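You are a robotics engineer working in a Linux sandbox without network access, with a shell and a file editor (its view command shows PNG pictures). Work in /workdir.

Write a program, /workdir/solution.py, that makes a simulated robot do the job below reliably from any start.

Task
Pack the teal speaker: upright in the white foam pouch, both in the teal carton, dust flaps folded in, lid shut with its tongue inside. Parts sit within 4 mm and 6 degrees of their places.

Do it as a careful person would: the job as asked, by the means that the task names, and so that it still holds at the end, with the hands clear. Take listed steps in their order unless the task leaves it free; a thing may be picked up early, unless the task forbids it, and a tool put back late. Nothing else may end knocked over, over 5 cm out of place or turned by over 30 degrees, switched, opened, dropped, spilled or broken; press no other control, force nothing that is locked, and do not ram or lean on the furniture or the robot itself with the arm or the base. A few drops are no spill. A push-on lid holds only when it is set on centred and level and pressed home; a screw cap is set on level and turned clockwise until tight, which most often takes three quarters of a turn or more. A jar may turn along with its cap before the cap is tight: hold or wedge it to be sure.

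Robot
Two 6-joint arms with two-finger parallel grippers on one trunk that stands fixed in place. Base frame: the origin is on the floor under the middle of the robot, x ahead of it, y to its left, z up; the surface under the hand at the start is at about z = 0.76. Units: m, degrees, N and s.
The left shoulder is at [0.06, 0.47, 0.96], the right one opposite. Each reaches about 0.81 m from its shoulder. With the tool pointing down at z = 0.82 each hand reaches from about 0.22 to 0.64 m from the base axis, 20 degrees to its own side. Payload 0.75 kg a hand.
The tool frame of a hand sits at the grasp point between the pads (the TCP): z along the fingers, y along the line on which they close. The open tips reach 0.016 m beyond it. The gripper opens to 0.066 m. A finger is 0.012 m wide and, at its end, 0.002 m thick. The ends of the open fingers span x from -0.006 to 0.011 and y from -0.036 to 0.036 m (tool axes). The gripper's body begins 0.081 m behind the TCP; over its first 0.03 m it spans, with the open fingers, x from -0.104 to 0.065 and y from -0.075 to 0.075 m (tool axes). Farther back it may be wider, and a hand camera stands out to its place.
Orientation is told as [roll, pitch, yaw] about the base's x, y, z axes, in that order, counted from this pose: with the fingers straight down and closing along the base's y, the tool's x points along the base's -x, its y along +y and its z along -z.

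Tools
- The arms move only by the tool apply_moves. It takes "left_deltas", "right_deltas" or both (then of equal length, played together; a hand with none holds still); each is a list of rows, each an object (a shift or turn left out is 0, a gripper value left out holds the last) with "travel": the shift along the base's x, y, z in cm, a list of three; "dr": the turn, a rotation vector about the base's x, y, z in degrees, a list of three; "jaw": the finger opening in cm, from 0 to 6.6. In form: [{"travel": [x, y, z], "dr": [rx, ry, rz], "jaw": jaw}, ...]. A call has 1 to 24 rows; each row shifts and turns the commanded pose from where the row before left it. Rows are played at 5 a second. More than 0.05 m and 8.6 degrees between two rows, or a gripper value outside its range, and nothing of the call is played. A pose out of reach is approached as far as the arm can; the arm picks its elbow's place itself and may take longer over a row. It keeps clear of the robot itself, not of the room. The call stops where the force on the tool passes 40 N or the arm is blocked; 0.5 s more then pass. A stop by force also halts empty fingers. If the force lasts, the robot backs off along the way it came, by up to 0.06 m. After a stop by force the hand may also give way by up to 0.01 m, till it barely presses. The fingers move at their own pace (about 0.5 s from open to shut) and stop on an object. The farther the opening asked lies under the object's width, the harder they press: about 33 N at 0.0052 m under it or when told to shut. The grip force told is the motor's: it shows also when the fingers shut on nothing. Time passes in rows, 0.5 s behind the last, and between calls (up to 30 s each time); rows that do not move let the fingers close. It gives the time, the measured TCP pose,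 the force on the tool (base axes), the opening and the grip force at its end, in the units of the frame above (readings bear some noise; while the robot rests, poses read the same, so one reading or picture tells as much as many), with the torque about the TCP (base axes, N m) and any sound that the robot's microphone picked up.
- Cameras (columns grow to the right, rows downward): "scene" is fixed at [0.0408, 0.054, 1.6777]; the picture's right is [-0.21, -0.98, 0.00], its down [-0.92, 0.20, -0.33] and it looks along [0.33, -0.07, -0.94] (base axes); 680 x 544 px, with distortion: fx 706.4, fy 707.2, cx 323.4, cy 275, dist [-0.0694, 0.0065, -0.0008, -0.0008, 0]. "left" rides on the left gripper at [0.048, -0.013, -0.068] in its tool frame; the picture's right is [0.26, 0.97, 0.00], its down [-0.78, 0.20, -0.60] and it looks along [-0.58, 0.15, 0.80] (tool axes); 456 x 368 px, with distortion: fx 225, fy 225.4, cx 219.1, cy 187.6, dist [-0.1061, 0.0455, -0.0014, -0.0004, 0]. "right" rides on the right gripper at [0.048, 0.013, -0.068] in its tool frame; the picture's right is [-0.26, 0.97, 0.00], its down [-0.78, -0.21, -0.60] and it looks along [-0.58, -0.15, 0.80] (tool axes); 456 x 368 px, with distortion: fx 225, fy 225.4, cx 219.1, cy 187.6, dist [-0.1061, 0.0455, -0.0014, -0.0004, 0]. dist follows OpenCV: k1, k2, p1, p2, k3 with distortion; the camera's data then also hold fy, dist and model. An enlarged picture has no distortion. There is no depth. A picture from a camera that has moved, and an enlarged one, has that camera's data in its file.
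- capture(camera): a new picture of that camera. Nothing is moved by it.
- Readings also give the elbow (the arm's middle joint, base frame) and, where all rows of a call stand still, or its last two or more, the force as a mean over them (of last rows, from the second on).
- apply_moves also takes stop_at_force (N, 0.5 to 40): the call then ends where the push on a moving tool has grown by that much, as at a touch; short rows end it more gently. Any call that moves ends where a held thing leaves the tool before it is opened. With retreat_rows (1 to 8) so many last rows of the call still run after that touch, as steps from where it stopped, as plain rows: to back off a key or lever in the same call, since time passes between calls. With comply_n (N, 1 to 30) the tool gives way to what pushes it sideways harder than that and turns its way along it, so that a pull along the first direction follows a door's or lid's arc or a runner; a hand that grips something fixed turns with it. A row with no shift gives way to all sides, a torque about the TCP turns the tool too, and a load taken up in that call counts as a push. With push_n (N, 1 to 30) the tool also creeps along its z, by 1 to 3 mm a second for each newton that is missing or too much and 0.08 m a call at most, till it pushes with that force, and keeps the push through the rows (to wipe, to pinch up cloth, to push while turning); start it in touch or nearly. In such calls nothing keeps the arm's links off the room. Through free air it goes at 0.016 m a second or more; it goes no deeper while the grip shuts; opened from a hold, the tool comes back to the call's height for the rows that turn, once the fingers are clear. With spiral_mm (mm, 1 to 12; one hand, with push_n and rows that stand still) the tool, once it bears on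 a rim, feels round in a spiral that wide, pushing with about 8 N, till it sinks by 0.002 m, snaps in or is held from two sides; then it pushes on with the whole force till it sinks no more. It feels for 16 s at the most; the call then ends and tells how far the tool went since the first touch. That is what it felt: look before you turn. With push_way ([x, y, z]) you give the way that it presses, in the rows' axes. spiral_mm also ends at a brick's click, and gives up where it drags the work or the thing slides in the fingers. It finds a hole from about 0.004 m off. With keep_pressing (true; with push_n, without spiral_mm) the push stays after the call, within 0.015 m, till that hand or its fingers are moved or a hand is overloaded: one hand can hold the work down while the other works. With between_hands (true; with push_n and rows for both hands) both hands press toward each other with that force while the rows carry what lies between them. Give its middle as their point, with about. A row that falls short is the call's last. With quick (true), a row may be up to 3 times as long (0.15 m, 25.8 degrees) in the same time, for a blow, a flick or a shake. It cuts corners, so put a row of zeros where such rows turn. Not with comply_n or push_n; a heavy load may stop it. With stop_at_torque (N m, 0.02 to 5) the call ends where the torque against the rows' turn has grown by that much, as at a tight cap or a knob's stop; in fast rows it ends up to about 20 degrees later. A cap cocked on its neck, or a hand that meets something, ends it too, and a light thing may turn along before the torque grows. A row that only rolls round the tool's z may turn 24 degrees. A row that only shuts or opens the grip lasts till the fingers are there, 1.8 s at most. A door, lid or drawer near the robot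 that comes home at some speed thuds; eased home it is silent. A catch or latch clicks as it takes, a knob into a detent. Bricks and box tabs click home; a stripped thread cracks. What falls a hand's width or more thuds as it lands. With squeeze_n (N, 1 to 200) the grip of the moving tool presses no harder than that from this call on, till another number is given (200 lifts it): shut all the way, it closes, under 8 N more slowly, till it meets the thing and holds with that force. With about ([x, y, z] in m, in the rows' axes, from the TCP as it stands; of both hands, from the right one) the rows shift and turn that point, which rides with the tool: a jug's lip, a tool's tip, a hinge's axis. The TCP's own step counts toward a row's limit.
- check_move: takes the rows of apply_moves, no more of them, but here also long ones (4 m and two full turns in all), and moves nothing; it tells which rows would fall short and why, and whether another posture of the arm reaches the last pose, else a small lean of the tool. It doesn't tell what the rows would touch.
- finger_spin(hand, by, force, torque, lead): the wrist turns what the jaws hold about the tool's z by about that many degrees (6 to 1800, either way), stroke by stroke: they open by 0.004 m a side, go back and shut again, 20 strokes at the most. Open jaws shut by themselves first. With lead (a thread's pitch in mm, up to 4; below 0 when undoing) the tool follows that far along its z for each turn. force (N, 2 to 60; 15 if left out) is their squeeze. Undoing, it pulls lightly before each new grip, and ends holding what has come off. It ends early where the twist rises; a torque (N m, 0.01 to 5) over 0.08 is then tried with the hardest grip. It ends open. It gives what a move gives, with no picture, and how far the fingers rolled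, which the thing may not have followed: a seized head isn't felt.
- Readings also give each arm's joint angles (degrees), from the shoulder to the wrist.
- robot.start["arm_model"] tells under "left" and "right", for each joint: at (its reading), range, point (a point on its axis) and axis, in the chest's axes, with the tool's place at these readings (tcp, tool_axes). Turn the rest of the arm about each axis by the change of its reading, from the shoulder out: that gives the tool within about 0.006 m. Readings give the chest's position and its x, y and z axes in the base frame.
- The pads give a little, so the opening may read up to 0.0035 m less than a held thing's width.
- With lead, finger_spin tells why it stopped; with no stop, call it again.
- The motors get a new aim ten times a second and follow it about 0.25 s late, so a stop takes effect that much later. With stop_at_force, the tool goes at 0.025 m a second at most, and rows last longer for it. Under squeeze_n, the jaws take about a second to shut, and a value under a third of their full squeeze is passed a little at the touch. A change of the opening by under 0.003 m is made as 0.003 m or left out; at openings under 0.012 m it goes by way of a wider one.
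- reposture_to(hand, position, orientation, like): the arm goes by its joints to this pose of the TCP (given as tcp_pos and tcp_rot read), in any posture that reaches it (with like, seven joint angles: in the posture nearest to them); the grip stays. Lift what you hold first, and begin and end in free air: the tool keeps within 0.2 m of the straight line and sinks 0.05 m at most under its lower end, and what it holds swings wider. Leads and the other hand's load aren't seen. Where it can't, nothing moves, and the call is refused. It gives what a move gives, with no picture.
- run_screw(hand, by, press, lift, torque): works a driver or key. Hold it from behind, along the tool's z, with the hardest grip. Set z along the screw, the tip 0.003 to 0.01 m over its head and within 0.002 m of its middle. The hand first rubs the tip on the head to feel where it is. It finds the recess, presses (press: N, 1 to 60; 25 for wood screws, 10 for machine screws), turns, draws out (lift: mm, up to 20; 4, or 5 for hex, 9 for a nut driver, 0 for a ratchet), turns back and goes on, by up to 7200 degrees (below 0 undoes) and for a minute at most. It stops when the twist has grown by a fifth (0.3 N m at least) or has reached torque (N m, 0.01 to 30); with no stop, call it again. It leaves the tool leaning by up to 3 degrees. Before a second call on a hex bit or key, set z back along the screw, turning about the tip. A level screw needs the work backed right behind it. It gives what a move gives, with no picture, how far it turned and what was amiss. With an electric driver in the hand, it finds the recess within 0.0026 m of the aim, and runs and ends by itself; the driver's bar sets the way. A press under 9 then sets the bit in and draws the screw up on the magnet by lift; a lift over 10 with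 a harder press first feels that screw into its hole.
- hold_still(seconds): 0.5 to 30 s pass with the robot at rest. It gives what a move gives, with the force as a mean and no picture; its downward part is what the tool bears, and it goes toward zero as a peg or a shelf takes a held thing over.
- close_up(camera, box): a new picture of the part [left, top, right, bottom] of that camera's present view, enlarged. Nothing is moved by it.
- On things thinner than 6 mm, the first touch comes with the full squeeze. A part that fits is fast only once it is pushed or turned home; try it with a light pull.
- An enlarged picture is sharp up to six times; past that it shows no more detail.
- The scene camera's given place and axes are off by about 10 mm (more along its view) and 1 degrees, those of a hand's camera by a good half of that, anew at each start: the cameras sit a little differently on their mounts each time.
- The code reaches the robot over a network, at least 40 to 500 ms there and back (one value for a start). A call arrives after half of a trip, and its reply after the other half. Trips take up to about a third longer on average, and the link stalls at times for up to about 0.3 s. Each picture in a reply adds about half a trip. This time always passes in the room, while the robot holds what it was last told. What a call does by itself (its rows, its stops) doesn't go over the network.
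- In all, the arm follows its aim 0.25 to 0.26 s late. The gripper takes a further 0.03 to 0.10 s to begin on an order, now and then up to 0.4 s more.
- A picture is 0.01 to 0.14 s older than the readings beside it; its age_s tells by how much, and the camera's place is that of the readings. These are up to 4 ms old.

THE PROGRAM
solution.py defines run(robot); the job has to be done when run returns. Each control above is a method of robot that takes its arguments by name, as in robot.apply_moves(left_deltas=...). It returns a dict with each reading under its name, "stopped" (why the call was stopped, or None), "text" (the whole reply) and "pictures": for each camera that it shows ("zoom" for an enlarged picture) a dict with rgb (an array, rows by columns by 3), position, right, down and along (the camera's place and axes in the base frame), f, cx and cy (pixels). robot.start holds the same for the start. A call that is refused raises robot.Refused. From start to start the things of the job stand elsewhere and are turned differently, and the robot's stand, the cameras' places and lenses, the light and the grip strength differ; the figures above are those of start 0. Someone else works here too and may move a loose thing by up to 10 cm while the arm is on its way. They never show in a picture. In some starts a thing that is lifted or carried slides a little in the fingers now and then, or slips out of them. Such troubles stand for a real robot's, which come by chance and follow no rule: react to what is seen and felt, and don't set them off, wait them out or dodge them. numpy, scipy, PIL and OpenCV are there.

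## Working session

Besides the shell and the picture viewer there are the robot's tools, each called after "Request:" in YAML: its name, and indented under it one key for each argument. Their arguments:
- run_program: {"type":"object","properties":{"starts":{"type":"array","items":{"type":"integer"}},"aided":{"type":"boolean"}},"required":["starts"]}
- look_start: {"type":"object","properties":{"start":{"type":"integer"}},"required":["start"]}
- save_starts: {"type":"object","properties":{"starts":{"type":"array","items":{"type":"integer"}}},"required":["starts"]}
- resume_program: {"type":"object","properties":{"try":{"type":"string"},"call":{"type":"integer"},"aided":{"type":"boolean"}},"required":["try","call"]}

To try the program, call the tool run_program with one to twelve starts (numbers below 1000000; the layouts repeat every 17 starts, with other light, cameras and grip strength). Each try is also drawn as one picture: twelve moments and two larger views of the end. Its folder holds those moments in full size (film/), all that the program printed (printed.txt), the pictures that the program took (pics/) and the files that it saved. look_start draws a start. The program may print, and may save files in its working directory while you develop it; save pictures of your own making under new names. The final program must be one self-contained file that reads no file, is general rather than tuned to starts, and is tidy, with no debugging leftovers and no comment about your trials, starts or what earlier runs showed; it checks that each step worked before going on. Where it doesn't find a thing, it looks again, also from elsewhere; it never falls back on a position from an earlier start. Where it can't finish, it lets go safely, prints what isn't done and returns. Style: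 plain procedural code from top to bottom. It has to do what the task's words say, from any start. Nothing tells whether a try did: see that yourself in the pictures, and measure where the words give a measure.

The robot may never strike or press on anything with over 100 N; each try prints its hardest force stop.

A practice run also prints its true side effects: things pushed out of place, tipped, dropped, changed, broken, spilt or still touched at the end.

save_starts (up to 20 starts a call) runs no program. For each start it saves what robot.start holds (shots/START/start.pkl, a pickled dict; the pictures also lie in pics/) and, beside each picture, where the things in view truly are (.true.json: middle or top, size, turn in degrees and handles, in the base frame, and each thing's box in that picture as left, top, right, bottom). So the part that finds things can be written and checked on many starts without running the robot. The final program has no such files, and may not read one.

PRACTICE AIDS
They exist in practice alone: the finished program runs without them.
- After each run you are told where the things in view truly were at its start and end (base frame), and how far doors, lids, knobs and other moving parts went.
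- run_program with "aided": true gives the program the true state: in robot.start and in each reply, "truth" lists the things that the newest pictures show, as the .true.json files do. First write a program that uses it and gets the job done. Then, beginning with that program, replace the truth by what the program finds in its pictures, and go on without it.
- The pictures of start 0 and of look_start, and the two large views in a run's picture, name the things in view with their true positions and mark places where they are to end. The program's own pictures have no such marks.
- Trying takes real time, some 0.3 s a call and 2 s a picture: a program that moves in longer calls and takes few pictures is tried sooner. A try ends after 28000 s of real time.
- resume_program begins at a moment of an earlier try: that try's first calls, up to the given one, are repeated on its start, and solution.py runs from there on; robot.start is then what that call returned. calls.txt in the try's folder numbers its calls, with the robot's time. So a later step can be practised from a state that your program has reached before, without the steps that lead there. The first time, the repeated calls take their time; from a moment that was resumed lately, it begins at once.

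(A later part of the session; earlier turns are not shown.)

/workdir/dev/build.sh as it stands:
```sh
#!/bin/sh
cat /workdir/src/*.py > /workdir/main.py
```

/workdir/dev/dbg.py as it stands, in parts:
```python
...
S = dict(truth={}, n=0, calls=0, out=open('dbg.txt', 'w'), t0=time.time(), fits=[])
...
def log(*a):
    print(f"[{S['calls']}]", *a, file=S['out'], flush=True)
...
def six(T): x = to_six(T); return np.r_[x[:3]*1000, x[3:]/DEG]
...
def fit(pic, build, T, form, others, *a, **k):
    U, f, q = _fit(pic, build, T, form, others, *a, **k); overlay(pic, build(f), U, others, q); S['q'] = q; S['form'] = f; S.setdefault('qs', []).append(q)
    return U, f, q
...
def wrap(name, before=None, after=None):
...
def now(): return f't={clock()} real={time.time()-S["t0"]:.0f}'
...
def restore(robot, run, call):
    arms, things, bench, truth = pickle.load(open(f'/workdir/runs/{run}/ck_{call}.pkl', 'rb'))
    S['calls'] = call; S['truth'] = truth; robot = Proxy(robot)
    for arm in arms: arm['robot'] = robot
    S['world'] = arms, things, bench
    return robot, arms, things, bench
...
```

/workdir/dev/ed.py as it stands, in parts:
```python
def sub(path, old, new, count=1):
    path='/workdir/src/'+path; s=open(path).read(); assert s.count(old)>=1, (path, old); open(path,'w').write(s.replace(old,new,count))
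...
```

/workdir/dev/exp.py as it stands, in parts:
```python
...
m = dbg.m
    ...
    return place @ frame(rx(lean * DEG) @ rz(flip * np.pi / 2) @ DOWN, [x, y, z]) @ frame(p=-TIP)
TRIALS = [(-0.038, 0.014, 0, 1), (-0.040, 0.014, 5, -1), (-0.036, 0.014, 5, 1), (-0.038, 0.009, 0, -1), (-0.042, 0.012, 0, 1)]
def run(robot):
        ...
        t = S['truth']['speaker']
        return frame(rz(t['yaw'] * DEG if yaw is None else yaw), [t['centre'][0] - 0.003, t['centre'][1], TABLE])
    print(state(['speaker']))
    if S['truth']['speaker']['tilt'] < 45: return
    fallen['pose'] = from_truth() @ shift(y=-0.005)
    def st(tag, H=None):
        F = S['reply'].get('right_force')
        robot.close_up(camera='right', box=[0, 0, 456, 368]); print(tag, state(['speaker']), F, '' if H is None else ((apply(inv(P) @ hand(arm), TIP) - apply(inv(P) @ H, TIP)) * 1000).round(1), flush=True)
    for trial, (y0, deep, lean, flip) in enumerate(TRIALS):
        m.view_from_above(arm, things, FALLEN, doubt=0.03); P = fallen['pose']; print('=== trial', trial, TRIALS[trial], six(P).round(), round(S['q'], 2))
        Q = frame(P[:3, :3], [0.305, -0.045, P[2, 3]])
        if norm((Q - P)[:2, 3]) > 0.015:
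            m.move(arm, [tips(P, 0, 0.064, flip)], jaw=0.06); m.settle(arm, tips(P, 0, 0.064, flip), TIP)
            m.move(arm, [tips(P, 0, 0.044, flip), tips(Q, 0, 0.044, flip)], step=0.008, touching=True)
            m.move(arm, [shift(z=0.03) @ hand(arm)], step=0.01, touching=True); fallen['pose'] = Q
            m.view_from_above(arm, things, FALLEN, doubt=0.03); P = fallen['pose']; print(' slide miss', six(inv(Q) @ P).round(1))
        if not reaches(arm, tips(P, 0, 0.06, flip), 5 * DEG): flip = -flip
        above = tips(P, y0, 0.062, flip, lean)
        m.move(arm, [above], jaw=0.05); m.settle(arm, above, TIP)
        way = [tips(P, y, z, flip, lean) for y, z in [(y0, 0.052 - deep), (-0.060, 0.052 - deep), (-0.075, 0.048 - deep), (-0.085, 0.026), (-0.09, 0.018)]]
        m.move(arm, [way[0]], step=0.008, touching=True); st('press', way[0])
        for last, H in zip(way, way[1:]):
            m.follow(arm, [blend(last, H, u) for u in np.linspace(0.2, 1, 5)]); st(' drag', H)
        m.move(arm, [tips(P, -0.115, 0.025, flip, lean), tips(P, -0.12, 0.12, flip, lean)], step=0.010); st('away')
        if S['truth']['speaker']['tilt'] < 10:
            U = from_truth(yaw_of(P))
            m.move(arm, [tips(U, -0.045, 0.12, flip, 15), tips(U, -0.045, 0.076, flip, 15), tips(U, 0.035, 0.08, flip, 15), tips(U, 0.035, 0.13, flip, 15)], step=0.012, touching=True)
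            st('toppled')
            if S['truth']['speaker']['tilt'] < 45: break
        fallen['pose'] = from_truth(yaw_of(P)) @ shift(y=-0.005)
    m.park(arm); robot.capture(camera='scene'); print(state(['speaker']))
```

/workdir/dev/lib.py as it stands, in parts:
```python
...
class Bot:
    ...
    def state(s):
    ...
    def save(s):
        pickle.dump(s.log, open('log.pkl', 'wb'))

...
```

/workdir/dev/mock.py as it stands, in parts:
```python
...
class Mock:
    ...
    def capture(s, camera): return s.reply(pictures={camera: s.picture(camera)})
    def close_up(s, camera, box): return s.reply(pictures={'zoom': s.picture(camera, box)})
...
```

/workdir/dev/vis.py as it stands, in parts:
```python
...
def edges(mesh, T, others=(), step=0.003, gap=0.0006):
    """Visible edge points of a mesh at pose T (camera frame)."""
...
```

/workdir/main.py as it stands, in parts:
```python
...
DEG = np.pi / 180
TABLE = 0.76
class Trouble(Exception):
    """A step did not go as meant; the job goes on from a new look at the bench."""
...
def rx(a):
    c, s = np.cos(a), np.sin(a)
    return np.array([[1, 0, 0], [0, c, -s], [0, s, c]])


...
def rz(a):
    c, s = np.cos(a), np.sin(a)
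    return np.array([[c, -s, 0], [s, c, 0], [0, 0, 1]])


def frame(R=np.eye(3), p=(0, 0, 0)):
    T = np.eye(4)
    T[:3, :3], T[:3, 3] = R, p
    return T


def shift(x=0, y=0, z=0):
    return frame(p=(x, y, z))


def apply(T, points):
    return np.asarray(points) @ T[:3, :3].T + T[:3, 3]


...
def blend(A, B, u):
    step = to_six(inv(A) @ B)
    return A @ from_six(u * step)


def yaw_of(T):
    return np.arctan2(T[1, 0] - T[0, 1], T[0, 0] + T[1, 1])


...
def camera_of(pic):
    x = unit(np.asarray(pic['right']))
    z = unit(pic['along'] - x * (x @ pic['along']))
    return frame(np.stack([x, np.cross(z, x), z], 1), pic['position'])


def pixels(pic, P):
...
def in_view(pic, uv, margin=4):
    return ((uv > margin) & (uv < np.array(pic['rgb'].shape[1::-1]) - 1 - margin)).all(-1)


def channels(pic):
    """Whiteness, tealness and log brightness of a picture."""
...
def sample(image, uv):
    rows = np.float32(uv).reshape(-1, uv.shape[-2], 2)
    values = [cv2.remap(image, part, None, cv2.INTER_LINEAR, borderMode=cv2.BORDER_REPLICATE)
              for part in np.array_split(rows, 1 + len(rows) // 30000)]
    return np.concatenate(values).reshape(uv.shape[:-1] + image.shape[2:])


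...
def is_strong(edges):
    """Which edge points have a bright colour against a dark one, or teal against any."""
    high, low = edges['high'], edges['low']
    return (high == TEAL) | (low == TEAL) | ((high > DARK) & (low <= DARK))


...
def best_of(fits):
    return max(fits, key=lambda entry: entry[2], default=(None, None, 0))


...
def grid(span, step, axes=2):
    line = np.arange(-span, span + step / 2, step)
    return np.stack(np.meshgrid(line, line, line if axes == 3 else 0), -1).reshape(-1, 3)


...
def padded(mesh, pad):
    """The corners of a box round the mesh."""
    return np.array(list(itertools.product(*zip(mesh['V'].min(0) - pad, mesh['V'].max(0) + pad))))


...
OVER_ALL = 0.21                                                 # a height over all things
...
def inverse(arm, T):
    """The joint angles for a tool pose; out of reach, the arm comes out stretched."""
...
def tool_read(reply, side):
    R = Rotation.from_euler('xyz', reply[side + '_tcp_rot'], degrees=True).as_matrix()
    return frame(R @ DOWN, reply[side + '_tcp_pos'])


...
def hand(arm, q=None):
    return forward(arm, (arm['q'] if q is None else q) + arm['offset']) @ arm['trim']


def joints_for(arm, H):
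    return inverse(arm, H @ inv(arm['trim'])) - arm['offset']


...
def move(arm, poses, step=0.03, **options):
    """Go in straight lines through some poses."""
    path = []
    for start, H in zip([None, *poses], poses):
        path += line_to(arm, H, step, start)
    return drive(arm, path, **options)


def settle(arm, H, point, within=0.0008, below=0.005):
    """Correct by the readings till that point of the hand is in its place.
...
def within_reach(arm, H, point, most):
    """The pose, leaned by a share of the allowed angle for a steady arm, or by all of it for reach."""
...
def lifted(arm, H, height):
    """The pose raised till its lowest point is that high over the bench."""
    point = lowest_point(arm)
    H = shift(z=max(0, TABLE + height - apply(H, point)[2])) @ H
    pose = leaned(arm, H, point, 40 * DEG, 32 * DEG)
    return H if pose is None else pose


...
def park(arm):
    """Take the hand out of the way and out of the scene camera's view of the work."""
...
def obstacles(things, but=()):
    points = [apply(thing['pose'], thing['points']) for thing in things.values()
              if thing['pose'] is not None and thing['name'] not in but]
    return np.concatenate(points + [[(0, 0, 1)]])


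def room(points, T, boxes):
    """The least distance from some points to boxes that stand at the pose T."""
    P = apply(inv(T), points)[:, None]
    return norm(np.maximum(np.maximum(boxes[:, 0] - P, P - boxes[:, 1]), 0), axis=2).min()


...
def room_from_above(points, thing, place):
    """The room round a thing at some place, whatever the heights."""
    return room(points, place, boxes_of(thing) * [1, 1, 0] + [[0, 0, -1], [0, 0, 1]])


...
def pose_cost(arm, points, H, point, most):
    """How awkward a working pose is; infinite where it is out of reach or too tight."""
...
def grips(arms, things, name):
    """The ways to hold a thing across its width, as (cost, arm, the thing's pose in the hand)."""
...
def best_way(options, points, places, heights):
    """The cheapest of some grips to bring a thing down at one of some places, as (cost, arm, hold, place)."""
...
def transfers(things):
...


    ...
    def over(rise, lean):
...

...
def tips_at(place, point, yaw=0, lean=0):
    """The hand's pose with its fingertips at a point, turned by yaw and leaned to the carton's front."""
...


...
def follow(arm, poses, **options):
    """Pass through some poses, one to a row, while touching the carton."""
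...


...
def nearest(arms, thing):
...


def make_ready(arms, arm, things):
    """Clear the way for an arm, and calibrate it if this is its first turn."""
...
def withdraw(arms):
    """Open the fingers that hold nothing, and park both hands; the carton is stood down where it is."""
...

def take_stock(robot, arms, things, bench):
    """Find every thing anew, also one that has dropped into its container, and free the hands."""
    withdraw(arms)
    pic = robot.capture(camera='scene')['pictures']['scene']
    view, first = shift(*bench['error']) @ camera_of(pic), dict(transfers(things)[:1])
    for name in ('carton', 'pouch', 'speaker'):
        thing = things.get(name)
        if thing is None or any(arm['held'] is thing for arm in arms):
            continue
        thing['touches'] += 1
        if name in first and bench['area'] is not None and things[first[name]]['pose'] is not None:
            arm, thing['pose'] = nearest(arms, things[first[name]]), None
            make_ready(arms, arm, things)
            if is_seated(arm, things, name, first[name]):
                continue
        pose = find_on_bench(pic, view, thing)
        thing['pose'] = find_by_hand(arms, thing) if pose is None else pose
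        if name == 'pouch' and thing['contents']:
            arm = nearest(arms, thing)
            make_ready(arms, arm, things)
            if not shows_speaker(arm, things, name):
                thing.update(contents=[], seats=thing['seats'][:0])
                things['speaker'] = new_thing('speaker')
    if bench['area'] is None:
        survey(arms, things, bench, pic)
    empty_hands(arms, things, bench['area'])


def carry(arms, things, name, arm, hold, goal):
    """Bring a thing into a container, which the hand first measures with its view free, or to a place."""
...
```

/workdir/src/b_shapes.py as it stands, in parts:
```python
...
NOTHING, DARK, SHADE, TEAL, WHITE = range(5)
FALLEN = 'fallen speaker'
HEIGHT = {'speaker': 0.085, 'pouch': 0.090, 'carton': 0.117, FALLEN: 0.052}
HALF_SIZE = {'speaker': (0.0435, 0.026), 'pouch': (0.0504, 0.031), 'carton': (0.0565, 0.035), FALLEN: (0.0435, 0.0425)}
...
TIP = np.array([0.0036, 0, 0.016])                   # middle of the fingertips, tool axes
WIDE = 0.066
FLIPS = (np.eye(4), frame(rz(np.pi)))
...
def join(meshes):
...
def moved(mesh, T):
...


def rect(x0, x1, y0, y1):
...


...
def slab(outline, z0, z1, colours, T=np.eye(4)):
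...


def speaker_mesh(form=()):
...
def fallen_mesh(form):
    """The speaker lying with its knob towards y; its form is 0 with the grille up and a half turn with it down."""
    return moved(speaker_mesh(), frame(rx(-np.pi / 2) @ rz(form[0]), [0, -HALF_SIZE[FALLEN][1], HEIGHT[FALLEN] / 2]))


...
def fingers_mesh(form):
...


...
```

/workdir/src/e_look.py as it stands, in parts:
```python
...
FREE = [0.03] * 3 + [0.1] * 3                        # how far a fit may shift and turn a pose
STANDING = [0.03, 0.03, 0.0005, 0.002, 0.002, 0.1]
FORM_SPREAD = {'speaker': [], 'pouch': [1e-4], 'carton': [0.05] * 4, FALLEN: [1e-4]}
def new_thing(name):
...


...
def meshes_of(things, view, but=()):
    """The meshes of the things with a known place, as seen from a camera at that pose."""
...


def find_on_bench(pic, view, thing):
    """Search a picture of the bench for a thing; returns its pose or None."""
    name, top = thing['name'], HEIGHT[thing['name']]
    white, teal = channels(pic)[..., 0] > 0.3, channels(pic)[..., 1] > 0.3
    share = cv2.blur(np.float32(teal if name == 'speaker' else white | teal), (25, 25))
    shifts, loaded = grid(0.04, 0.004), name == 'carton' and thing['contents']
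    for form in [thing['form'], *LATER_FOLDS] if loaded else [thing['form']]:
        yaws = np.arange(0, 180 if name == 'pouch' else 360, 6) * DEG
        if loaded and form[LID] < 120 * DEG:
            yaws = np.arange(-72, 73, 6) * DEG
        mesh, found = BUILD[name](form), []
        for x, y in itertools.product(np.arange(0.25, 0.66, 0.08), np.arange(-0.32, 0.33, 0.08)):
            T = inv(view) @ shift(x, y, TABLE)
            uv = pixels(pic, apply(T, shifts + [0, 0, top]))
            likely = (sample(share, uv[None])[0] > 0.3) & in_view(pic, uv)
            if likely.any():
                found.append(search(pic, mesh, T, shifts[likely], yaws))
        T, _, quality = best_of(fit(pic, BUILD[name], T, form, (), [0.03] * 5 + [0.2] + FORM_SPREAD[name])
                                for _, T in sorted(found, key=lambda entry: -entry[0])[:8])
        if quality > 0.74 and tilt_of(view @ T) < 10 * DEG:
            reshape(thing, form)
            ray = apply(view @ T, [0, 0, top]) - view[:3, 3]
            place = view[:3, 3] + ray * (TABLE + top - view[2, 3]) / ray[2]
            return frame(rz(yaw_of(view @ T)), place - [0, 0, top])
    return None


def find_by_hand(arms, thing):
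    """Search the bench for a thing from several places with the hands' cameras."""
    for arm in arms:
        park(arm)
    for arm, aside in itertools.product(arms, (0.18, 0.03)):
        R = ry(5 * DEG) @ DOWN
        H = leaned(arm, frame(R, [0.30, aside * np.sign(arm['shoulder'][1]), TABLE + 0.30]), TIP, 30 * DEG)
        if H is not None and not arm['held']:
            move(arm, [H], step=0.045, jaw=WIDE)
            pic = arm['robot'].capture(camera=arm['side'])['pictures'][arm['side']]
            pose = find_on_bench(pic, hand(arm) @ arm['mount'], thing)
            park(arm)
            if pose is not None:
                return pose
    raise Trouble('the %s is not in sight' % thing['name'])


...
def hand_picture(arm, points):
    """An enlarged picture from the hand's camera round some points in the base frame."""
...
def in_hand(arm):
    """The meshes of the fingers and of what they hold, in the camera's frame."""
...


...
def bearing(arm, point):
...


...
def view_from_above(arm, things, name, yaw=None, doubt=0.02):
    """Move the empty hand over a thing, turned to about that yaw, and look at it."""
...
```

```bash
cd /workdir && cat > /tmp/p.py <<'E'
s = open('dev/exp.py').read()
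a = s.index('TRIALS = '); b = s.index('def run')
s = s[:a] + '''TRIALS = [([(-40, 38), (-52, 37), (-60, 34), (-65, 28), (-68, 22), (-70, 16), (-72, 12)], 5, -1, 3),
          ([(-40, 36), (-50, 34), (-57, 29), (-62, 22), (-66, 16), (-70, 12)], 5, -1, 1),
          ([(-38, 34), (-50, 30), (-60, 24), (-70, 18), (-78, 14)], 10, 1, 2),
          ([(-38, 34), (-50, 30), (-60, 24), (-70, 18), (-78, 14)], 10, -1, 1)]
''' + s[b:]
s = s.replace("(y0, deep, lean, flip) in enumerate(TRIALS):", "(pts, lean, flip, n) in enumerate(TRIALS):\n        y0 = pts[0][0] / 1000")
s = s.replace("for y, z in [(y0, 0.052 - deep), (-0.060, 0.052 - deep), (-0.075, 0.048 - deep), (-0.085, 0.026), (-0.09, 0.018)]]", "for y, z in np.array(pts) / 1000]")
s = s.replace("""        for last, H in zip(way, way[1:]):
            m.follow(arm, [blend(last, H, u) for u in np.linspace(0.2, 1, 5)]); st(' drag', H)
""", """        for last, H in zip(way, way[1:]):
            m.follow(arm, [blend(last, H, u) for u in np.linspace(1 / n, 1, n)]); st(' drag', H)
            if S['reply']['right_force'][2] > 30: break
""")
s = s.replace("""robot.close_up(camera='right', box=[0, 0, 456, 368]); print(tag, state(['speaker']), F, '' if H is None else ((apply(inv(P) @ hand(arm), TIP) - apply(inv(P) @ H, TIP)) * 1000).round(1), flush=True)""",
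"""t = S['truth']['speaker']; a = (90 - t['tilt']) * DEG; c = apply(inv(P), np.array(t['centre']) - [0.003, 0, 0]) * 1000
        foot = c[1] - 47.5 * np.cos(a) + 26 * np.sin(a); tip = apply(inv(P) @ hand(arm), TIP) * 1000
        rel = rx(-a) @ (tip + [0, 5 - foot, 0])
        print(tag, 'th', 90 - t['tilt'], 'yaw', t['yaw'], 'foot', round(foot), 'tip', tip.round(), 'on face', rel[1:].round(), 'F', (P[:3, :3].T @ F).round(), 'pitch', round(six(inv(H) @ hand(arm))[4], 1) if H is not None else '', flush=True)""")
s = s.replace("print('=== trial', trial, TRIALS[trial],", "print('=== trial', trial,")
open('dev/exp.py', 'w').write(s)
E
python /tmp/p.py
```

```text
(no output)
```

Request:
resume_program:
  try: "066_start73"
  call: 32
  aided: true

```text
start 73: the program crashed; ended at 120 s after 22 calls; force stops 0; side effects: teal speaker on the floor; picture: runs/070_start73/film.png
truly, at the start (base frame, m): teal carton middle [0.398, 0.143, 0.819], turned 32.0 degrees; white foam pouch middle [0.481, -0.149, 0.805], turned -92.0 degrees; teal speaker middle [0.348, -0.042, 0.808], turned 95.0 degrees; right teal dust flap middle [0.342, 0.106, 0.889], turned to 132.0 degrees (shut 0.0, open 90.0); tongue of the teal carton middle [0.44, 0.076, 0.926], turned to 100.0 degrees (shut 90.0, open 0.0); teal carton lid middle [0.429, 0.092, 0.899], turned to 140.1 degrees (shut 0.0, open 90.0); left teal dust flap middle [0.456, 0.177, 0.889], turned to 132.0 degrees (shut 0.0, open 90.0); volume knob middle [0.604, 0.083, 0.85], turned to 60.0 degrees (shut 0.0, open 120.0); power key middle [0.607, 0.056, 0.846], slid to -0.0 (shut 0.0, open 0.002); portable speaker middle [0.605, 0.058, 0.802], turned -86.0 degrees; left dust flap middle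 [0.673, 0.156, 0.894], turned to 90.0 degrees (shut 0.0, open 90.0); carrying strap middle [0.608, 0.014, 0.809], turned to -0.0 degrees (shut 0.0, open 180.0); check scale tare button middle [0.324, -0.435, 0.779], slid to -0.0 (shut 0.0, open 0.002); volume knob middle [0.613, -0.037, 0.85], turned to 60.0 degrees (shut 0.0, open 120.0); right dust flap middle [0.671, 0.268, 0.894], turned to 90.0 degrees (shut 0.0, open 90.0); tuck flap middle [0.703, 0.212, 0.952], turned to 12.0 degrees (shut 90.0, open 0.0)
truly, at the end (base frame, m): teal carton middle [0.398, 0.143, 0.819], turned 32.0 degrees; white foam pouch middle [0.481, -0.149, 0.805], turned -92.0 degrees; tongue of the teal carton middle [0.44, 0.076, 0.926], turned to 100.0 degrees (shut 90.0, open 0.0); volume knob middle [0.615, -0.157, 0.85], turned to 60.0 degrees (shut 0.0, open 120.0); teal carton lid middle [0.429, 0.092, 0.899], turned to 140.1 degrees (shut 0.0, open 90.0); power key middle [0.617, -0.184, 0.846], slid to -0.0 (shut 0.0, open 0.002); carrying strap middle [0.605, -0.106, 0.809], turned to -0.0 degrees (shut 0.0, open 180.0); portable speaker middle [0.61, -0.062, 0.802], turned -96.0 degrees; portable speaker middle [0.615, -0.182, 0.802], turned -87.0 degrees; power key middle [0.607, 0.056, 0.846], slid to -0.0 (shut 0.0, open 0.002); carrying strap middle [0.608, 0.014, 0.809], turned to -0.0 degrees (shut 0.0, open 180.0); carrying strap middle [0.617, -0.226, 0.809], turned to -0.0 degrees (shut 0.0, open 180.0); volume knob middle [0.604, 0.083, 0.85], turned to 60.0 degrees (shut 0.0, open 120.0); right teal dust flap middle [0.342, 0.106, 0.889], turned to 132.0 degrees (shut 0.0, open 90.0); portable speaker middle [0.605, 0.058, 0.802], turned -86.0 degrees; left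 teal dust flap middle [0.456, 0.177, 0.889], turned to 132.0 degrees (shut 0.0, open 90.0)
truly, parts that move: right teal dust flap turns from 0 (shut) to 90 (open) degrees: 132 at the start, 132 to 132 on the way, 132 at the end; tongue of the teal carton turns from 90 (shut) to 0 (open) degrees: 100 at the start, 100 to 100 on the way, 100 at the end; teal carton lid turns from 0 (shut) to 90 (open) degrees: 140.1 at the start, 140.1 to 140.1 on the way, 140.1 at the end; left teal dust flap turns from 0 (shut) to 90 (open) degrees: 132 at the start, 132 to 132 on the way, 132 at the end; volume knob turns from 0 (shut) to 120 (open) degrees: 60 at the start, 60 to 60 on the way, 60 at the end; power key slides from 0 (shut) to 2 (open) mm: -0 at the start, -0 to -0 on the way, -0 at the end; left dust flap turns from 0 (shut) to 90 (open) degrees: 90 at the start, 90 to 90 on the way, 90 at the end; carrying strap turns from 0 (shut) to 180 (open) degrees: -0 at the start, -0 to -0 on the way, -0 at the end
spe [292, -42, 786] 61.0 t90
=== trial 0 [293. -45. 761.   0.   0.  61.] 0.81
press th 0 yaw 61.0 foot -43 tip [  4. -40.  52.] on face [ 8. 52.] F [-10.   1.  18.] pitch 0.1
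 drag th 6 yaw 61.0 foot -43 tip [  5. -46.  52.] on face [ 8. 51.] F [-11.   4.  16.] pitch 0.5
 drag th 48 yaw 58.0 foot -30 tip [  4. -68.  40.] on face [ 8. 51.] F [-1. -1.  4.] pitch -0.2
 drag th -15 yaw 62.0 foot -18 tip [  2. -64.  31.] on face [-48.  20.] F [-6.  1.  2.] pitch 0.2
 drag th 0 yaw 104.0 foot -233 tip [ -1. -66.  23.] on face [172.  23.] F [-3.  1.  3.] pitch 0.3
 drag th 0 yaw 104.0 foot -233 tip [  1. -68.  17.] on face [170.  17.] F [-2.  1.  2.] pitch 0.2
 drag th 0 yaw 104.0 foot -233 tip [ -1. -71.  13.] on face [167.  13.] F [-9.  1.  2.] pitch 0.3
away th 0 yaw 104.0 foot -233 tip [   3. -119.  121.] on face [119. 121.] F [-1. -0. -4.] pitch 
Traceback (most recent call last):
  File "/workdir/dev/exp.py", line 33, in run
    m.view_from_above(arm, things, FALLEN, doubt=0.03); P = fallen['pose']; print('=== trial', trial, six(P).round(), round(S['q'], 2))
    ~~~~~~~~~~~~~~~~~^^^^^^^^^^^^^^^^^^^^^^^^^^^^^^^^^
  File "/workdir/main.py", line 900, in view_from_above
    return look(arm, things, name, doubt, FREE if whole else STANDING)
  File "/workdir/dev/dbg.py", line 55, in g
    try: r = f(*a, **k)
             ~^^^^^^^^^
  File "/workdir/main.py", line 863, in look
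    raise Trouble('the %s is not where it was seen before' % name)
main.Trouble: the fallen speaker is not where it was seen before
```

```bash
cd /workdir && head -16 $(ls -d runs/*_start73 | tail -1)/printed.txt
```

```text
spe [292, -42, 786] 61.0 t90
=== trial 0 [293. -45. 761.   0.   0.  61.] 0.81
press th 0 yaw 61.0 foot -43 tip [  4. -40.  52.] on face [ 8. 52.] F [-10.   1.  18.] pitch 0.1
 drag th 6 yaw 61.0 foot -43 tip [  5. -46.  52.] on face [ 8. 51.] F [-11.   4.  16.] pitch 0.5
 drag th 48 yaw 58.0 foot -30 tip [  4. -68.  40.] on face [ 8. 51.] F [-1. -1.  4.] pitch -0.2
 drag th -15 yaw 62.0 foot -18 tip [  2. -64.  31.] on face [-48.  20.] F [-6.  1.  2.] pitch 0.2
 drag th 0 yaw 104.0 foot -233 tip [ -1. -66.  23.] on face [172.  23.] F [-3.  1.  3.] pitch 0.3
 drag th 0 yaw 104.0 foot -233 tip [  1. -68.  17.] on face [170.  17.] F [-2.  1.  2.] pitch 0.2
 drag th 0 yaw 104.0 foot -233 tip [ -1. -71.  13.] on face [167.  13.] F [-9.  1.  2.] pitch 0.3
away th 0 yaw 104.0 foot -233 tip [   3. -119.  121.] on face [119. 121.] F [-1. -0. -4.] pitch 
Traceback (most recent call last):
  File "/workdir/dev/exp.py", line 33, in run
```

```bash
cd /workdir && cat > /tmp/p.py <<'E'
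s = open('dev/exp.py').read()
a = s.index('TRIALS = '); b = s.index('def run')
s = s[:a] + '''TRIALS = [([(-31, 37), (-45, 37), (-56, 36), (-66, 33), (-74, 28), (-80, 24)], 20, -1, 3),
          ([(-29, 36), (-45, 36), (-60, 33), (-74, 27), (-82, 23)], 25, 1, 3),
          ([(-32, 36), (-80, 26)], 20, -1, 10),
          ([(-30, 35), (-80, 26)], 15, 1, 10),
          ([(-30, 35), (-80, 26)], 20, 1, 5)]
''' + s[b:]
s = s.replace("[0.305, -0.045, P[2, 3]]", "[0.335, -0.04, P[2, 3]]")
open('dev/exp.py', 'w').write(s)
E
python /tmp/p.py
```

```text
(no output)
```

Request:
resume_program:
  try: "066_start73"
  call: 32
  aided: true

```text
start 73: the program ran to its end; ended at 139 s after 28 calls; force stops 0; side effects: none; picture: runs/071_start73/film.png
truly, at the start (base frame, m): teal carton middle [0.398, 0.143, 0.819], turned 32.0 degrees; white foam pouch middle [0.481, -0.149, 0.805], turned -92.0 degrees; teal speaker middle [0.348, -0.042, 0.808], turned 95.0 degrees; right teal dust flap middle [0.342, 0.106, 0.889], turned to 132.0 degrees (shut 0.0, open 90.0); tongue of the teal carton middle [0.44, 0.076, 0.926], turned to 100.0 degrees (shut 90.0, open 0.0); teal carton lid middle [0.429, 0.092, 0.899], turned to 140.1 degrees (shut 0.0, open 90.0); left teal dust flap middle [0.456, 0.177, 0.889], turned to 132.0 degrees (shut 0.0, open 90.0); volume knob middle [0.604, 0.083, 0.85], turned to 60.0 degrees (shut 0.0, open 120.0); power key middle [0.607, 0.056, 0.846], slid to -0.0 (shut 0.0, open 0.002); portable speaker middle [0.605, 0.058, 0.802], turned -86.0 degrees; left dust flap middle [0.673, 0.156, 0.894], turned to 90.0 degrees (shut 0.0, open 90.0); carrying strap middle [0.608, 0.014, 0.809], turned to -0.0 degrees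 (shut 0.0, open 180.0); check scale tare button middle [0.324, -0.435, 0.779], slid to -0.0 (shut 0.0, open 0.002); volume knob middle [0.613, -0.037, 0.85], turned to 60.0 degrees (shut 0.0, open 120.0); right dust flap middle [0.671, 0.268, 0.894], turned to 90.0 degrees (shut 0.0, open 90.0); tuck flap middle [0.703, 0.212, 0.952], turned to 12.0 degrees (shut 90.0, open 0.0)
truly, at the end (base frame, m): teal carton middle [0.398, 0.143, 0.819], turned 32.0 degrees; white foam pouch middle [0.491, -0.151, 0.805], turned -93.0 degrees; teal speaker middle [0.314, -0.014, 0.808], turned 62.0 degrees; check scale tare button middle [0.324, -0.435, 0.779], slid to -0.0 (shut 0.0, open 0.002); check scale middle [0.41, -0.38, 0.769], turned -90.0 degrees; left teal dust flap middle [0.456, 0.177, 0.889], turned to 132.0 degrees (shut 0.0, open 90.0); right teal dust flap middle [0.342, 0.106, 0.889], turned to 132.0 degrees (shut 0.0, open 90.0); scrap of tape middle [0.633, 0.473, 0.76], turned -48.0 degrees
truly, parts that move: right teal dust flap turns from 0 (shut) to 90 (open) degrees: 132 at the start, 132 to 132 on the way, 132 at the end; tongue of the teal carton turns from 90 (shut) to 0 (open) degrees: 100 at the start, 100 to 100 on the way, 100 at the end; teal carton lid turns from 0 (shut) to 90 (open) degrees: 140.1 at the start, 140.1 to 140.1 on the way, 140.1 at the end; left teal dust flap turns from 0 (shut) to 90 (open) degrees: 132 at the start, 132 to 132 on the way, 132 at the end; volume knob turns from 0 (shut) to 120 (open) degrees: 60 at the start, 60 to 60 on the way, 60 at the end; power key slides from 0 (shut) to 2 (open) mm: -0 at the start, -0 to -0 on the way, -0 at the end; left dust flap turns from 0 (shut) to 90 (open) degrees: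 90 at the start, 90 to 90 on the way, 90 at the end; carrying strap turns from 0 (shut) to 180 (open) degrees: -0 at the start, -0 to -0 on the way, -0 at the end
spe [292, -42, 786] 61.0 t90
=== trial 0 [293. -45. 761.   0.   0.  61.] 0.82
 slide miss [2.3 6.9 0.4 0.  0.  0.6]
press th 0 yaw 61.0 foot -43 tip [ -0. -29.  53.] on face [18. 53.] F [-6. -1. 21.] pitch 0.9
 drag th 0 yaw 61.0 foot -45 tip [  5. -32.  53.] on face [19. 53.] F [-10.   6.  18.] pitch 0.9
 drag th 2 yaw 62.0 foot -51 tip [  7. -39.  54.] on face [19. 53.] F [-8.  6. 18.] pitch 1.0
 drag th 34 yaw 62.0 foot -50 tip [  7. -69.  51.] on face [17. 50.] F [-4. -2. 15.] pitch 0.2
 drag th 90 yaw 60.0 foot -10 tip [ -2. -70.  25.] on face [25. 55.] F [-12.   5.   2.] pitch 0.3
 drag th 90 yaw 60.0 foot -10 tip [ -3. -77.  22.] on face [22. 62.] F [-11.   5.   1.] pitch 0.3
away th 90 yaw 60.0 foot -10 tip [   2. -117.  116.] on face [116. 102.] F [-0.  0. -4.] pitch 
toppled th 90 yaw 62.0 foot 53 tip [  8.  -4. 129.] on face [129.  52.] F [-1. -1. -5.] pitch 
spe [314, -14, 808] 62.0 t0
```

```bash
cd /workdir && head -14 $(ls -d runs/*_start73 | tail -1)/printed.txt
```

```text
spe [292, -42, 786] 61.0 t90
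=== trial 0 [293. -45. 761.   0.   0.  61.] 0.82
 slide miss [2.3 6.9 0.4 0.  0.  0.6]
press th 0 yaw 61.0 foot -43 tip [ -0. -29.  53.] on face [18. 53.] F [-6. -1. 21.] pitch 0.9
 drag th 0 yaw 61.0 foot -45 tip [  5. -32.  53.] on face [19. 53.] F [-10.   6.  18.] pitch 0.9
 drag th 2 yaw 62.0 foot -51 tip [  7. -39.  54.] on face [19. 53.] F [-8.  6. 18.] pitch 1.0
 drag th 34 yaw 62.0 foot -50 tip [  7. -69.  51.] on face [17. 50.] F [-4. -2. 15.] pitch 0.2
 drag th 90 yaw 60.0 foot -10 tip [ -2. -70.  25.] on face [25. 55.] F [-12.   5.   2.] pitch 0.3
 drag th 90 yaw 60.0 foot -10 tip [ -3. -77.  22.] on face [22. 62.] F [-11.   5.   1.] pitch 0.3
away th 90 yaw 60.0 foot -10 tip [   2. -117.  116.] on face [116. 102.] F [-0.  0. -4.] pitch 
toppled th 90 yaw 62.0 foot 53 tip [  8.  -4. 129.] on face [129.  52.] F [-1. -1. -5.] pitch 
spe [314, -14, 808] 62.0 t0
```

```bash
cd /workdir
cat > /tmp/p.py <<'E'
import sys; sys.path.insert(0,'dev')
from ed import *
sub('b_shapes.py', """    \"\"\"The speaker lying with its knob towards y; its form is 0 with the grille up and a half turn with it down.\"\"\"
    return moved(speaker_mesh(), frame(rx(-np.pi / 2) @ rz(form[0]), [0, -HALF_SIZE[FALLEN][1], HEIGHT[FALLEN] / 2]))
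""", """    \"\"\"The speaker lying with its knob towards y; its form is 0 with the grille down and a half turn with it up.\"\"\"
    feet = [slab(rect(x - 0.004, x + 0.004, -0.016, 0.016), -0.0004, 0.001, [DARK] * 3) for x in (-0.031, 0.031)]
    return moved(join([speaker_mesh(), *feet]),
                 frame(rx(-np.pi / 2) @ rz(np.pi + form[0]), [0, -HALF_SIZE[FALLEN][1], HEIGHT[FALLEN] / 2]))
""")
sub('e_look.py', """            likely = (sample(share, uv[None])[0] > 0.3) & in_view(pic, uv)
""", """            likely = ((sample(share, uv[None])[0] > 0.3) | (name == FALLEN)) & in_view(pic, uv)
""")
sub('e_look.py', """        yaws = np.arange(0, 180 if name == 'pouch' else 360, 6) * DEG
""", """        yaws = np.arange(0, {FALLEN: 90, 'pouch': 180}.get(name, 360), 6) * DEG
""")
E
python /tmp/p.py && sh dev/build.sh && cat > /tmp/t.py <<'E'
import sys, json, time; sys.path.insert(0, '/workdir'); sys.path.insert(0, '/workdir/dev')
import os; os.makedirs('/tmp/w', exist_ok=True); os.chdir('/tmp/w')
import dbg
from dbg import *
m = dbg.m
def load(p):
    d = json.load(open(p + '.json')); d = {k: (np.array(v) if isinstance(v, list) else v) for k, v in d.items()}
    d['rgb'] = np.array(Image.open(p + '.png').convert('RGB')); return d
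R = '/workdir/runs/066_start73/pics/'
for n in ('050_scene', '057_left', '061_left', '065_right', '069_right', '006_scene'):
    pic = load(R + n); t = time.time(); S['qs'] = []
    r = m.find_on_bench(pic, camera_of(pic), new_thing(FALLEN)); print(n, None if r is None else six(r).round(), np.round(S['qs'], 2), S['n'], round(time.time() - t, 1))
import pickle
arms, things, bench, truth = pickle.load(open('/workdir/runs/066_start73/ck_31.pkl', 'rb')); arm = arms[1]
pic = load('/workdir/runs/067_start73/pics/058_zoom')
arm['q'] = inverse(arm, camera_of(pic) @ inv(arm['given'])); view = hand(arm) @ arm['mount']
P = frame(rz(42.55 * DEG), [0.30649, -0.05365, 0.7608])
T, f, q = m.fit(pic, fallen_mesh, inv(view) @ P, np.array([np.pi]), [moved(fingers_mesh([0.06]), inv(arm['mount']))], FREE + [1e-4], 0.003)
print(q, S['n'] - 1, six(inv(P) @ view @ T))
Image.open('fit_%03d.jpg' % (S['n'] - 1)).crop((150, 50, 800, 450)).resize((1300, 800)).save('/tmp/m.png'); print(pic['rgb'].shape)
E
python /tmp/t.py
```

```text
050_scene [317. -51. 760.   0.   0.  43.] [0.97 0.28 0.97 0.27 0.26 0.22 0.2  0.25] 8 5.9
057_left None [0.62 0.28 0.19 0.4  0.19 0.23 0.26 0.19] 16 4.5
061_left None [0.71 0.35 0.31 0.33 0.29 0.26 0.21 0.41] 24 5.2
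065_right [305. -50. 760.   0.   0.  44.] [0.97 0.99 0.98 0.64 0.2  0.39 0.25 0.3 ] 32 4.8
069_right [307. -50. 760.   0.   0.  44.] [1.   1.   0.41 0.25 1.   0.29 0.25 0.23] 40 5.4
006_scene None [0.42 0.33 0.29 0.37 0.27 0.24 0.21 0.15] 48 6.4
0.8021978021978022 48 [ 1.36 -0.28 -2.36 -1.25 -0.23  0.16]
(373, 456, 3)
```

View /tmp/m.png

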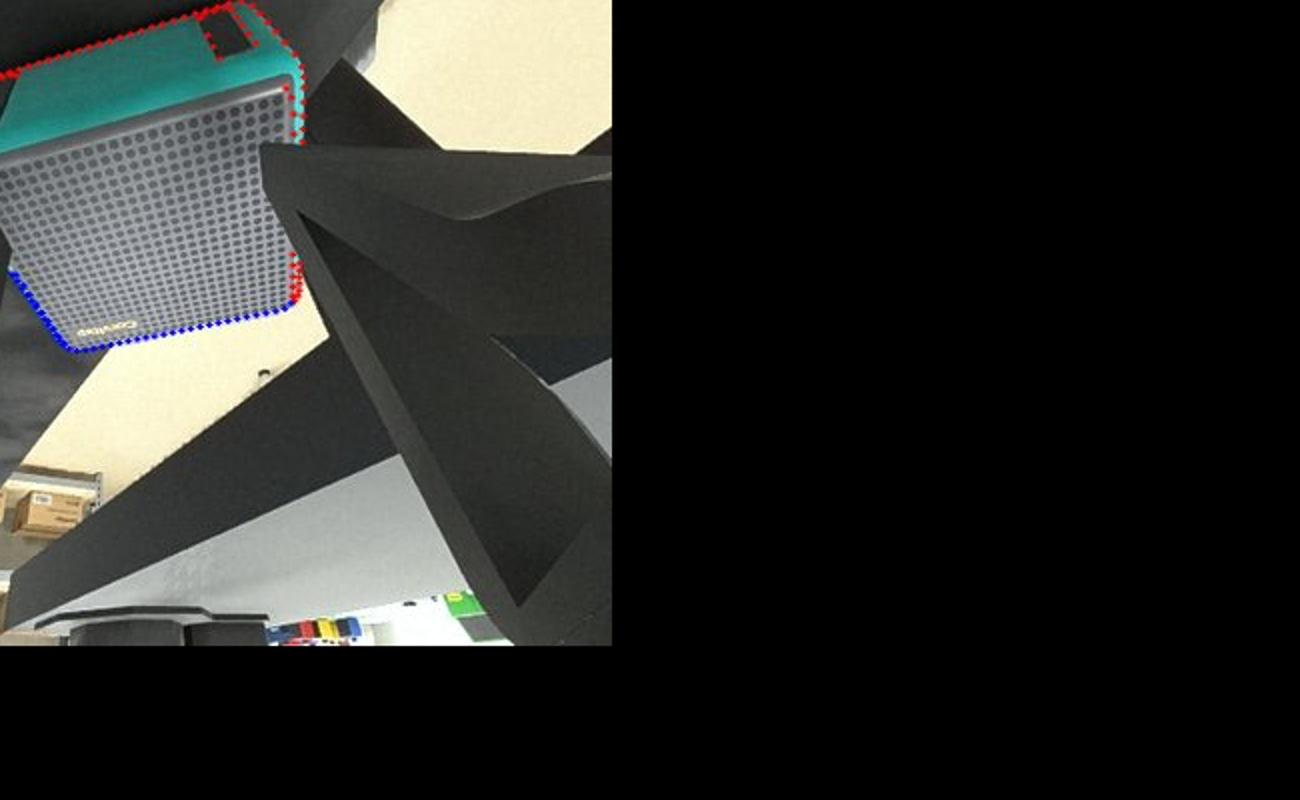

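```bash
cd /workdir && cat >> /tmp/t.py <<'E'
x, z = np.meshgrid(np.arange(-0.045, 0.045, 0.0001), np.arange(0.052, 0, -0.0001))
img = sample(pic['rgb'], pixels(pic, apply(T, np.stack([x, np.full_like(x, -0.0425), z], -1))))
t = sample(channels(pic)[..., 1], pixels(pic, apply(T, np.stack([x, np.full_like(x, -0.0425), z], -1))))
row = t[240:280].mean(0) < 0.6 * np.median(t[240:280]); print('x', (x[0, 1:][row[1:] != row[:-1]] * 1000).round(1))
for c in (140, 760):
    col = t[:, c-10:c+10].mean(1) < 0.6 * np.median(t[240:280]); print('z', (z[1:, 0][col[1:] != col[:-1]] * 1000 - 26).round(1))
E
sed -i "s/^for n in ('050_scene'.*/for n in ():/" /tmp/t.py; python /tmp/t.py
```

```text
0.8021978021978022 0 [ 1.36 -0.28 -2.36 -1.25 -0.23  0.16]
(373, 456, 3)
x [-40.1 -34.6 -25.8  26.4  35.5  39.2]
z [14.7]
z [13.9]
```

```bash
cd /workdir && cat dev/build.sh && cat > src/i_stand.py <<'E'
# ---------------------------------------------------------------- standing a fallen speaker up
# Lying, it is too wide for the fingers, so they press on it near its foot and roll it up over that edge.
# Places in this part are in its frame.

ROLL = np.array([(0, -0.032, 0.064), (0, -0.032, 0.036), (0, -0.060, 0.035), (0, -0.076, 0.027), (0, -0.090, 0.030)])
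ROLL_LEAN = -20 * DEG
ROLL_PATCH = np.array([[(-0.046, -0.080, -1), (0.046, 0.060, 1)]])     # where it may get to meanwhile
DRAG_HEIGHT = 0.043


def find_foot(arm, things):
    """Turn the fallen speaker's pose the right way, by the feet or the knob on a side that faces the arm."""
    fallen, found = things[FALLEN], []

    def marks(edges):
        return is_strong(edges) & (edges['low'] == DARK) & (np.abs(edges['P'][:, 1]) > 0.0424)

    for side in (fallen['pose'] @ frame(rz(quarter * np.pi / 2)) for quarter in range(4)):
        if np.sin(bearing(arm, side[:3, 3]) - yaw_of(side)) > 0:
            move(arm, [within_reach(arm, tips_at(side, [0, -0.12, OVER_ALL], np.pi / 2), TIP, 25 * DEG)])
            pic, view = hand_picture(arm, apply(side, padded(fallen['mesh'], 0.015)))
            others = in_hand(arm) + meshes_of(things, view, but=[FALLEN])
            T = fit(pic, fallen_mesh, inv(view) @ side, fallen['form'], others, STANDING + FORM_SPREAD[FALLEN])[0]
            for flip, form in itertools.product(FLIPS, (np.zeros(1), np.full(1, np.pi))):
                quality = fit(pic, fallen_mesh, T @ flip, form, others, [0.001] * 6 + [1e-4], 0.002, marks)[2]
                found.append((side @ flip, form, quality))
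    pose, _, quality = best_of(found)
    if quality < 0.5:
        raise Trouble('the foot of the fallen speaker is not made out')
    fallen['pose'] = pose


def way_to_roll(arm, things, area):
    """The best place to roll the speaker up at, and the hand's yaw for it."""
    fallen, points = things[FALLEN], obstacles(things, but=[FALLEN])
    start, found = fallen['pose'], []
    beyond = [(area[1, 0] + 0.02, y, TABLE + z) for y in np.arange(-0.4, 0.4, 0.02) for z in (0.05, 0.1)]
    points, beside = np.r_[points, beyond], min(room_from_above(points, fallen, start), 0.005)
    for step in grid(0.14, 0.02):
        place = frame(p=step) @ start
        patch = apply(place, rect(*ROLL_PATCH[0, :, 0], *ROLL_PATCH[0, :, 1]) @ np.eye(2, 3))[:, :2]
        free = all(room_from_above(points, fallen, blend(start, place, u)) >= beside for u in (0.1, 0.3, 0.5, 0.75))
        if free and room(points, place, ROLL_PATCH) > 0.01 and (patch > area[0]).all() and (patch < area[1]).all():
            for yaw in (np.pi / 2, -np.pi / 2):
                poses = [tips_at(place, point, yaw, ROLL_LEAN) for point in ROLL[[1, -1]]]
                poses += [tips_at(pose, [0, 0, DRAG_HEIGHT], yaw) for pose in (start, place) if norm(step) > 0.01]
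                cost = norm(step) / 0.02 + sum(pose_cost(arm, points, H, TIP, 4 * DEG) for H in poses)
                found.append((cost, place, yaw))
    cost, place, yaw = min(found, key=lambda entry: entry[0], default=(np.inf, None, None))
    if cost == np.inf:
        raise Trouble('there is no room to stand the speaker up')
    return place, yaw


def stroke(arm, things, poses):
    """Come to the first of some poses from above, pass through the rest and rise."""
    poses = [within_reach(arm, H, TIP, 6 * DEG) for H in poses]
    move(arm, [lifted(arm, poses[0], OVER_ALL), poses[0]], jaw=0.05)
    settle(arm, poses[0], TIP, below=0.003)
    move(arm, poses[1:], step=0.005, touching=True)
    move(arm, [lifted(arm, hand(arm), OVER_ALL)], step=0.015)


def stand_up(arm, things, area):
    """Roll the fallen speaker onto its foot; where that needs more room, drag it there first."""
    fallen = things[FALLEN]
    view_from_above(arm, things, FALLEN, bearing(arm, fallen['pose'][:3, 3]), doubt=0.03)
    find_foot(arm, things)
    place, yaw = way_to_roll(arm, things, area)
    view_from_above(arm, things, FALLEN, yaw_of(place) + yaw)
    if norm((place - fallen['pose'])[:2, 3]) > 0.01:
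        stroke(arm, things, [tips_at(pose, [0, 0, height], yaw) for pose, height in
                             ((fallen['pose'], ROLL[0, 2]), (fallen['pose'], DRAG_HEIGHT), (place, DRAG_HEIGHT))])
        fallen['pose'] = place
        view_from_above(arm, things, FALLEN)
        if norm((place - fallen['pose'])[:2, 3]) > 0.015:
            raise Trouble('the fallen speaker did not slide along')
    stroke(arm, things, [tips_at(fallen['pose'], point, yaw, ROLL_LEAN) for point in ROLL])


E
cat > /tmp/p.py <<'E'
import sys; sys.path.insert(0,'dev')
from ed import *
sub('b_shapes.py', "rect(x - 0.004, x + 0.004, -0.016, 0.016), -0.0004, 0.001, [DARK] * 3) for x in (-0.031, 0.031)]",
 "rect(x, x + 0.009, -0.0148, 0.0148), -0.0004, 0.001, [DARK] * 3) for x in (-0.035, 0.026)]")
sub('e_look.py', '''def find_by_hand(arms, thing):
    """Search the bench for a thing from several places with the hands' cameras."""
    for arm in arms:
        park(arm)
''', '''def find(arms, thing, pic, view):
    """Search a picture of the scene for a thing, then the bench with the hands' cameras; returns its pose or None."""
    pose = find_on_bench(pic, view, thing)
    for arm in arms if pose is None else ():
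        park(arm)
''')
sub('e_look.py', '''        if H is not None and not arm['held']:
            move(arm, [H], step=0.045, jaw=WIDE)''', '''        if pose is None and H is not None and not arm['held']:
            move(arm, [H], step=0.045, jaw=WIDE)''')
sub('e_look.py', '''            park(arm)
            if pose is not None:
                return pose
    raise Trouble('the %s is not in sight' % thing['name'])
''', '''            park(arm)
    return pose
''')
sub('z_run.py', '''        pose = find_on_bench(pic, view, thing)
        thing['pose'] = find_by_hand(arms, thing) if pose is None else pose
''', '''        pose = find(arms, thing, pic, view)
        if pose is None and name == 'speaker' and bench['area'] is not None:
            pose = find_fallen(robot, arms, things, bench)
        if pose is None:
            raise Trouble('the %s is not in sight' % name)
        thing['pose'] = pose
''')
sub('z_run.py', '''def take_stock(robot, arms, things, bench):
    """Find every thing anew, also one that has dropped into its container, and free the hands."""
    withdraw(arms)
    pic = robot.capture(camera='scene')['pictures']['scene']
    view, first = shift(*bench['error']) @ camera_of(pic), dict(transfers(things)[:1])
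''', '''def scene_picture(robot, bench):
    """A picture of the scene, and the camera's pose put right by its error."""
    pic = robot.capture(camera='scene')['pictures']['scene']
    return pic, shift(*bench['error']) @ camera_of(pic)


def find_fallen(robot, arms, things, bench):
    """Look for a speaker that has fallen over and stand it up; returns its pose as then seen, or None."""
    fallen = new_thing(FALLEN)
    fallen['pose'] = find(arms, fallen, *scene_picture(robot, bench))
    if fallen['pose'] is None:
        return None
    print('The speaker has fallen over.')
    arm, around = nearest(arms, fallen), {**things, FALLEN: fallen}
    make_ready(arms, arm, things)
    stand_up(arm, around, bench['area'])
    withdraw(arms)
    return find(arms, things['speaker'], *scene_picture(robot, bench))


def take_stock(robot, arms, things, bench):
    """Find every thing anew, also one that has dropped into its container, and free the hands."""
    withdraw(arms)
    (pic, view), first = scene_picture(robot, bench), dict(transfers(things)[:1])
''')
E
python /tmp/p.py && sh dev/build.sh && grep -n find_by_hand -r src dev/*.py | grep -v main_; awk 'length > 120' main.py
cat > dev/exp.py <<'E'
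import sys; sys.path.insert(0, '/workdir/dev')
import dbg
from dbg import *
m = dbg.m
RUN, CK, CALL = '066_start73', 31, 32
GOALS = [(0.36, -0.06, 10, 1), (0.37, -0.04, 100, -1), (0.34, -0.12, -60, 1), (0.36, -0.10, -30, -1)]
def topple(arm, things, way):
    """press on the top near one long edge and drag"""
    U = things['speaker']['pose'] @ (FLIPS[1] if way < 0 else np.eye(4))
    yaw = min((np.pi / 2, -np.pi / 2), key=lambda y: abs(joints_for(arm, tips_at(U, [0, 0, 0.09], y))[5]))
    P = [tips_at(U, p, yaw) for p in ([0, 0.012, 0.10], [0, 0.012, 0.076], [0, 0.068, 0.07], [0, 0.068, 0.15])]
    m.move(arm, [lifted(arm, P[0], OVER_ALL), P[0]], jaw=0.062); m.settle(arm, P[0], TIP)
    m.move(arm, P[1:], step=0.012, touching=True)
def run(robot):
    start = robot.start
    robot, arms, things, bench = dbg.restore(robot, RUN, CK)
    S['calls'] = CALL
    left, arm = arms
    tool = tool_read(start, 'right'); arm.update(q=inverse(arm, tool), aim=tool, held=None, gap=0.0)
    for goal in GOALS + [None]:
        for _ in range(3):
            try: m.take_stock(robot, arms, things, bench); print('OK', state(['speaker', 'pouch']), now(), flush=True); break
            except Trouble as e: print('trouble', e, state(['speaker', 'pouch']), flush=True)
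        else: return
        if goal is None: return
        place = frame(rz(goal[2] * DEG), [*goal[:2], TABLE])
        cost, a, hold, place = best_way(grips([arm], things, 'speaker'), obstacles(things, but=['speaker']), [place @ f for f in FLIPS], (0.02, 0))
        try: m.carry(arms, things, 'speaker', a, hold, place); topple(arm, things, goal[3] * np.sign(np.cos(yaw_of(place) - goal[2] * DEG)))
        except Trouble as e: print('carry trouble', e)
        print('toppled', state(['speaker']))
E
cat >> dev/dbg.py <<'E'
wrap('find_foot', lambda *a: S.update(qs=[]), lambda x, r, arm, things: log('FOOT', six(things[FALLEN]['pose'])[[0, 1, 5]].round(), np.round(S['qs'], 2), 'fit', S['n']-1, state(['speaker'])))
wrap('way_to_roll', None, lambda x, r, arm, things, area: log('ROLL AT', six(r[0])[[0, 1, 5]].round(), round(r[1]/DEG), now()))
wrap('stroke', None, lambda x, r, *a: log('STROKE', state(['speaker', 'pouch', 'carton'])))
E
```

```text
#!/bin/sh
cat /workdir/src/*.py > /workdir/main.py
```

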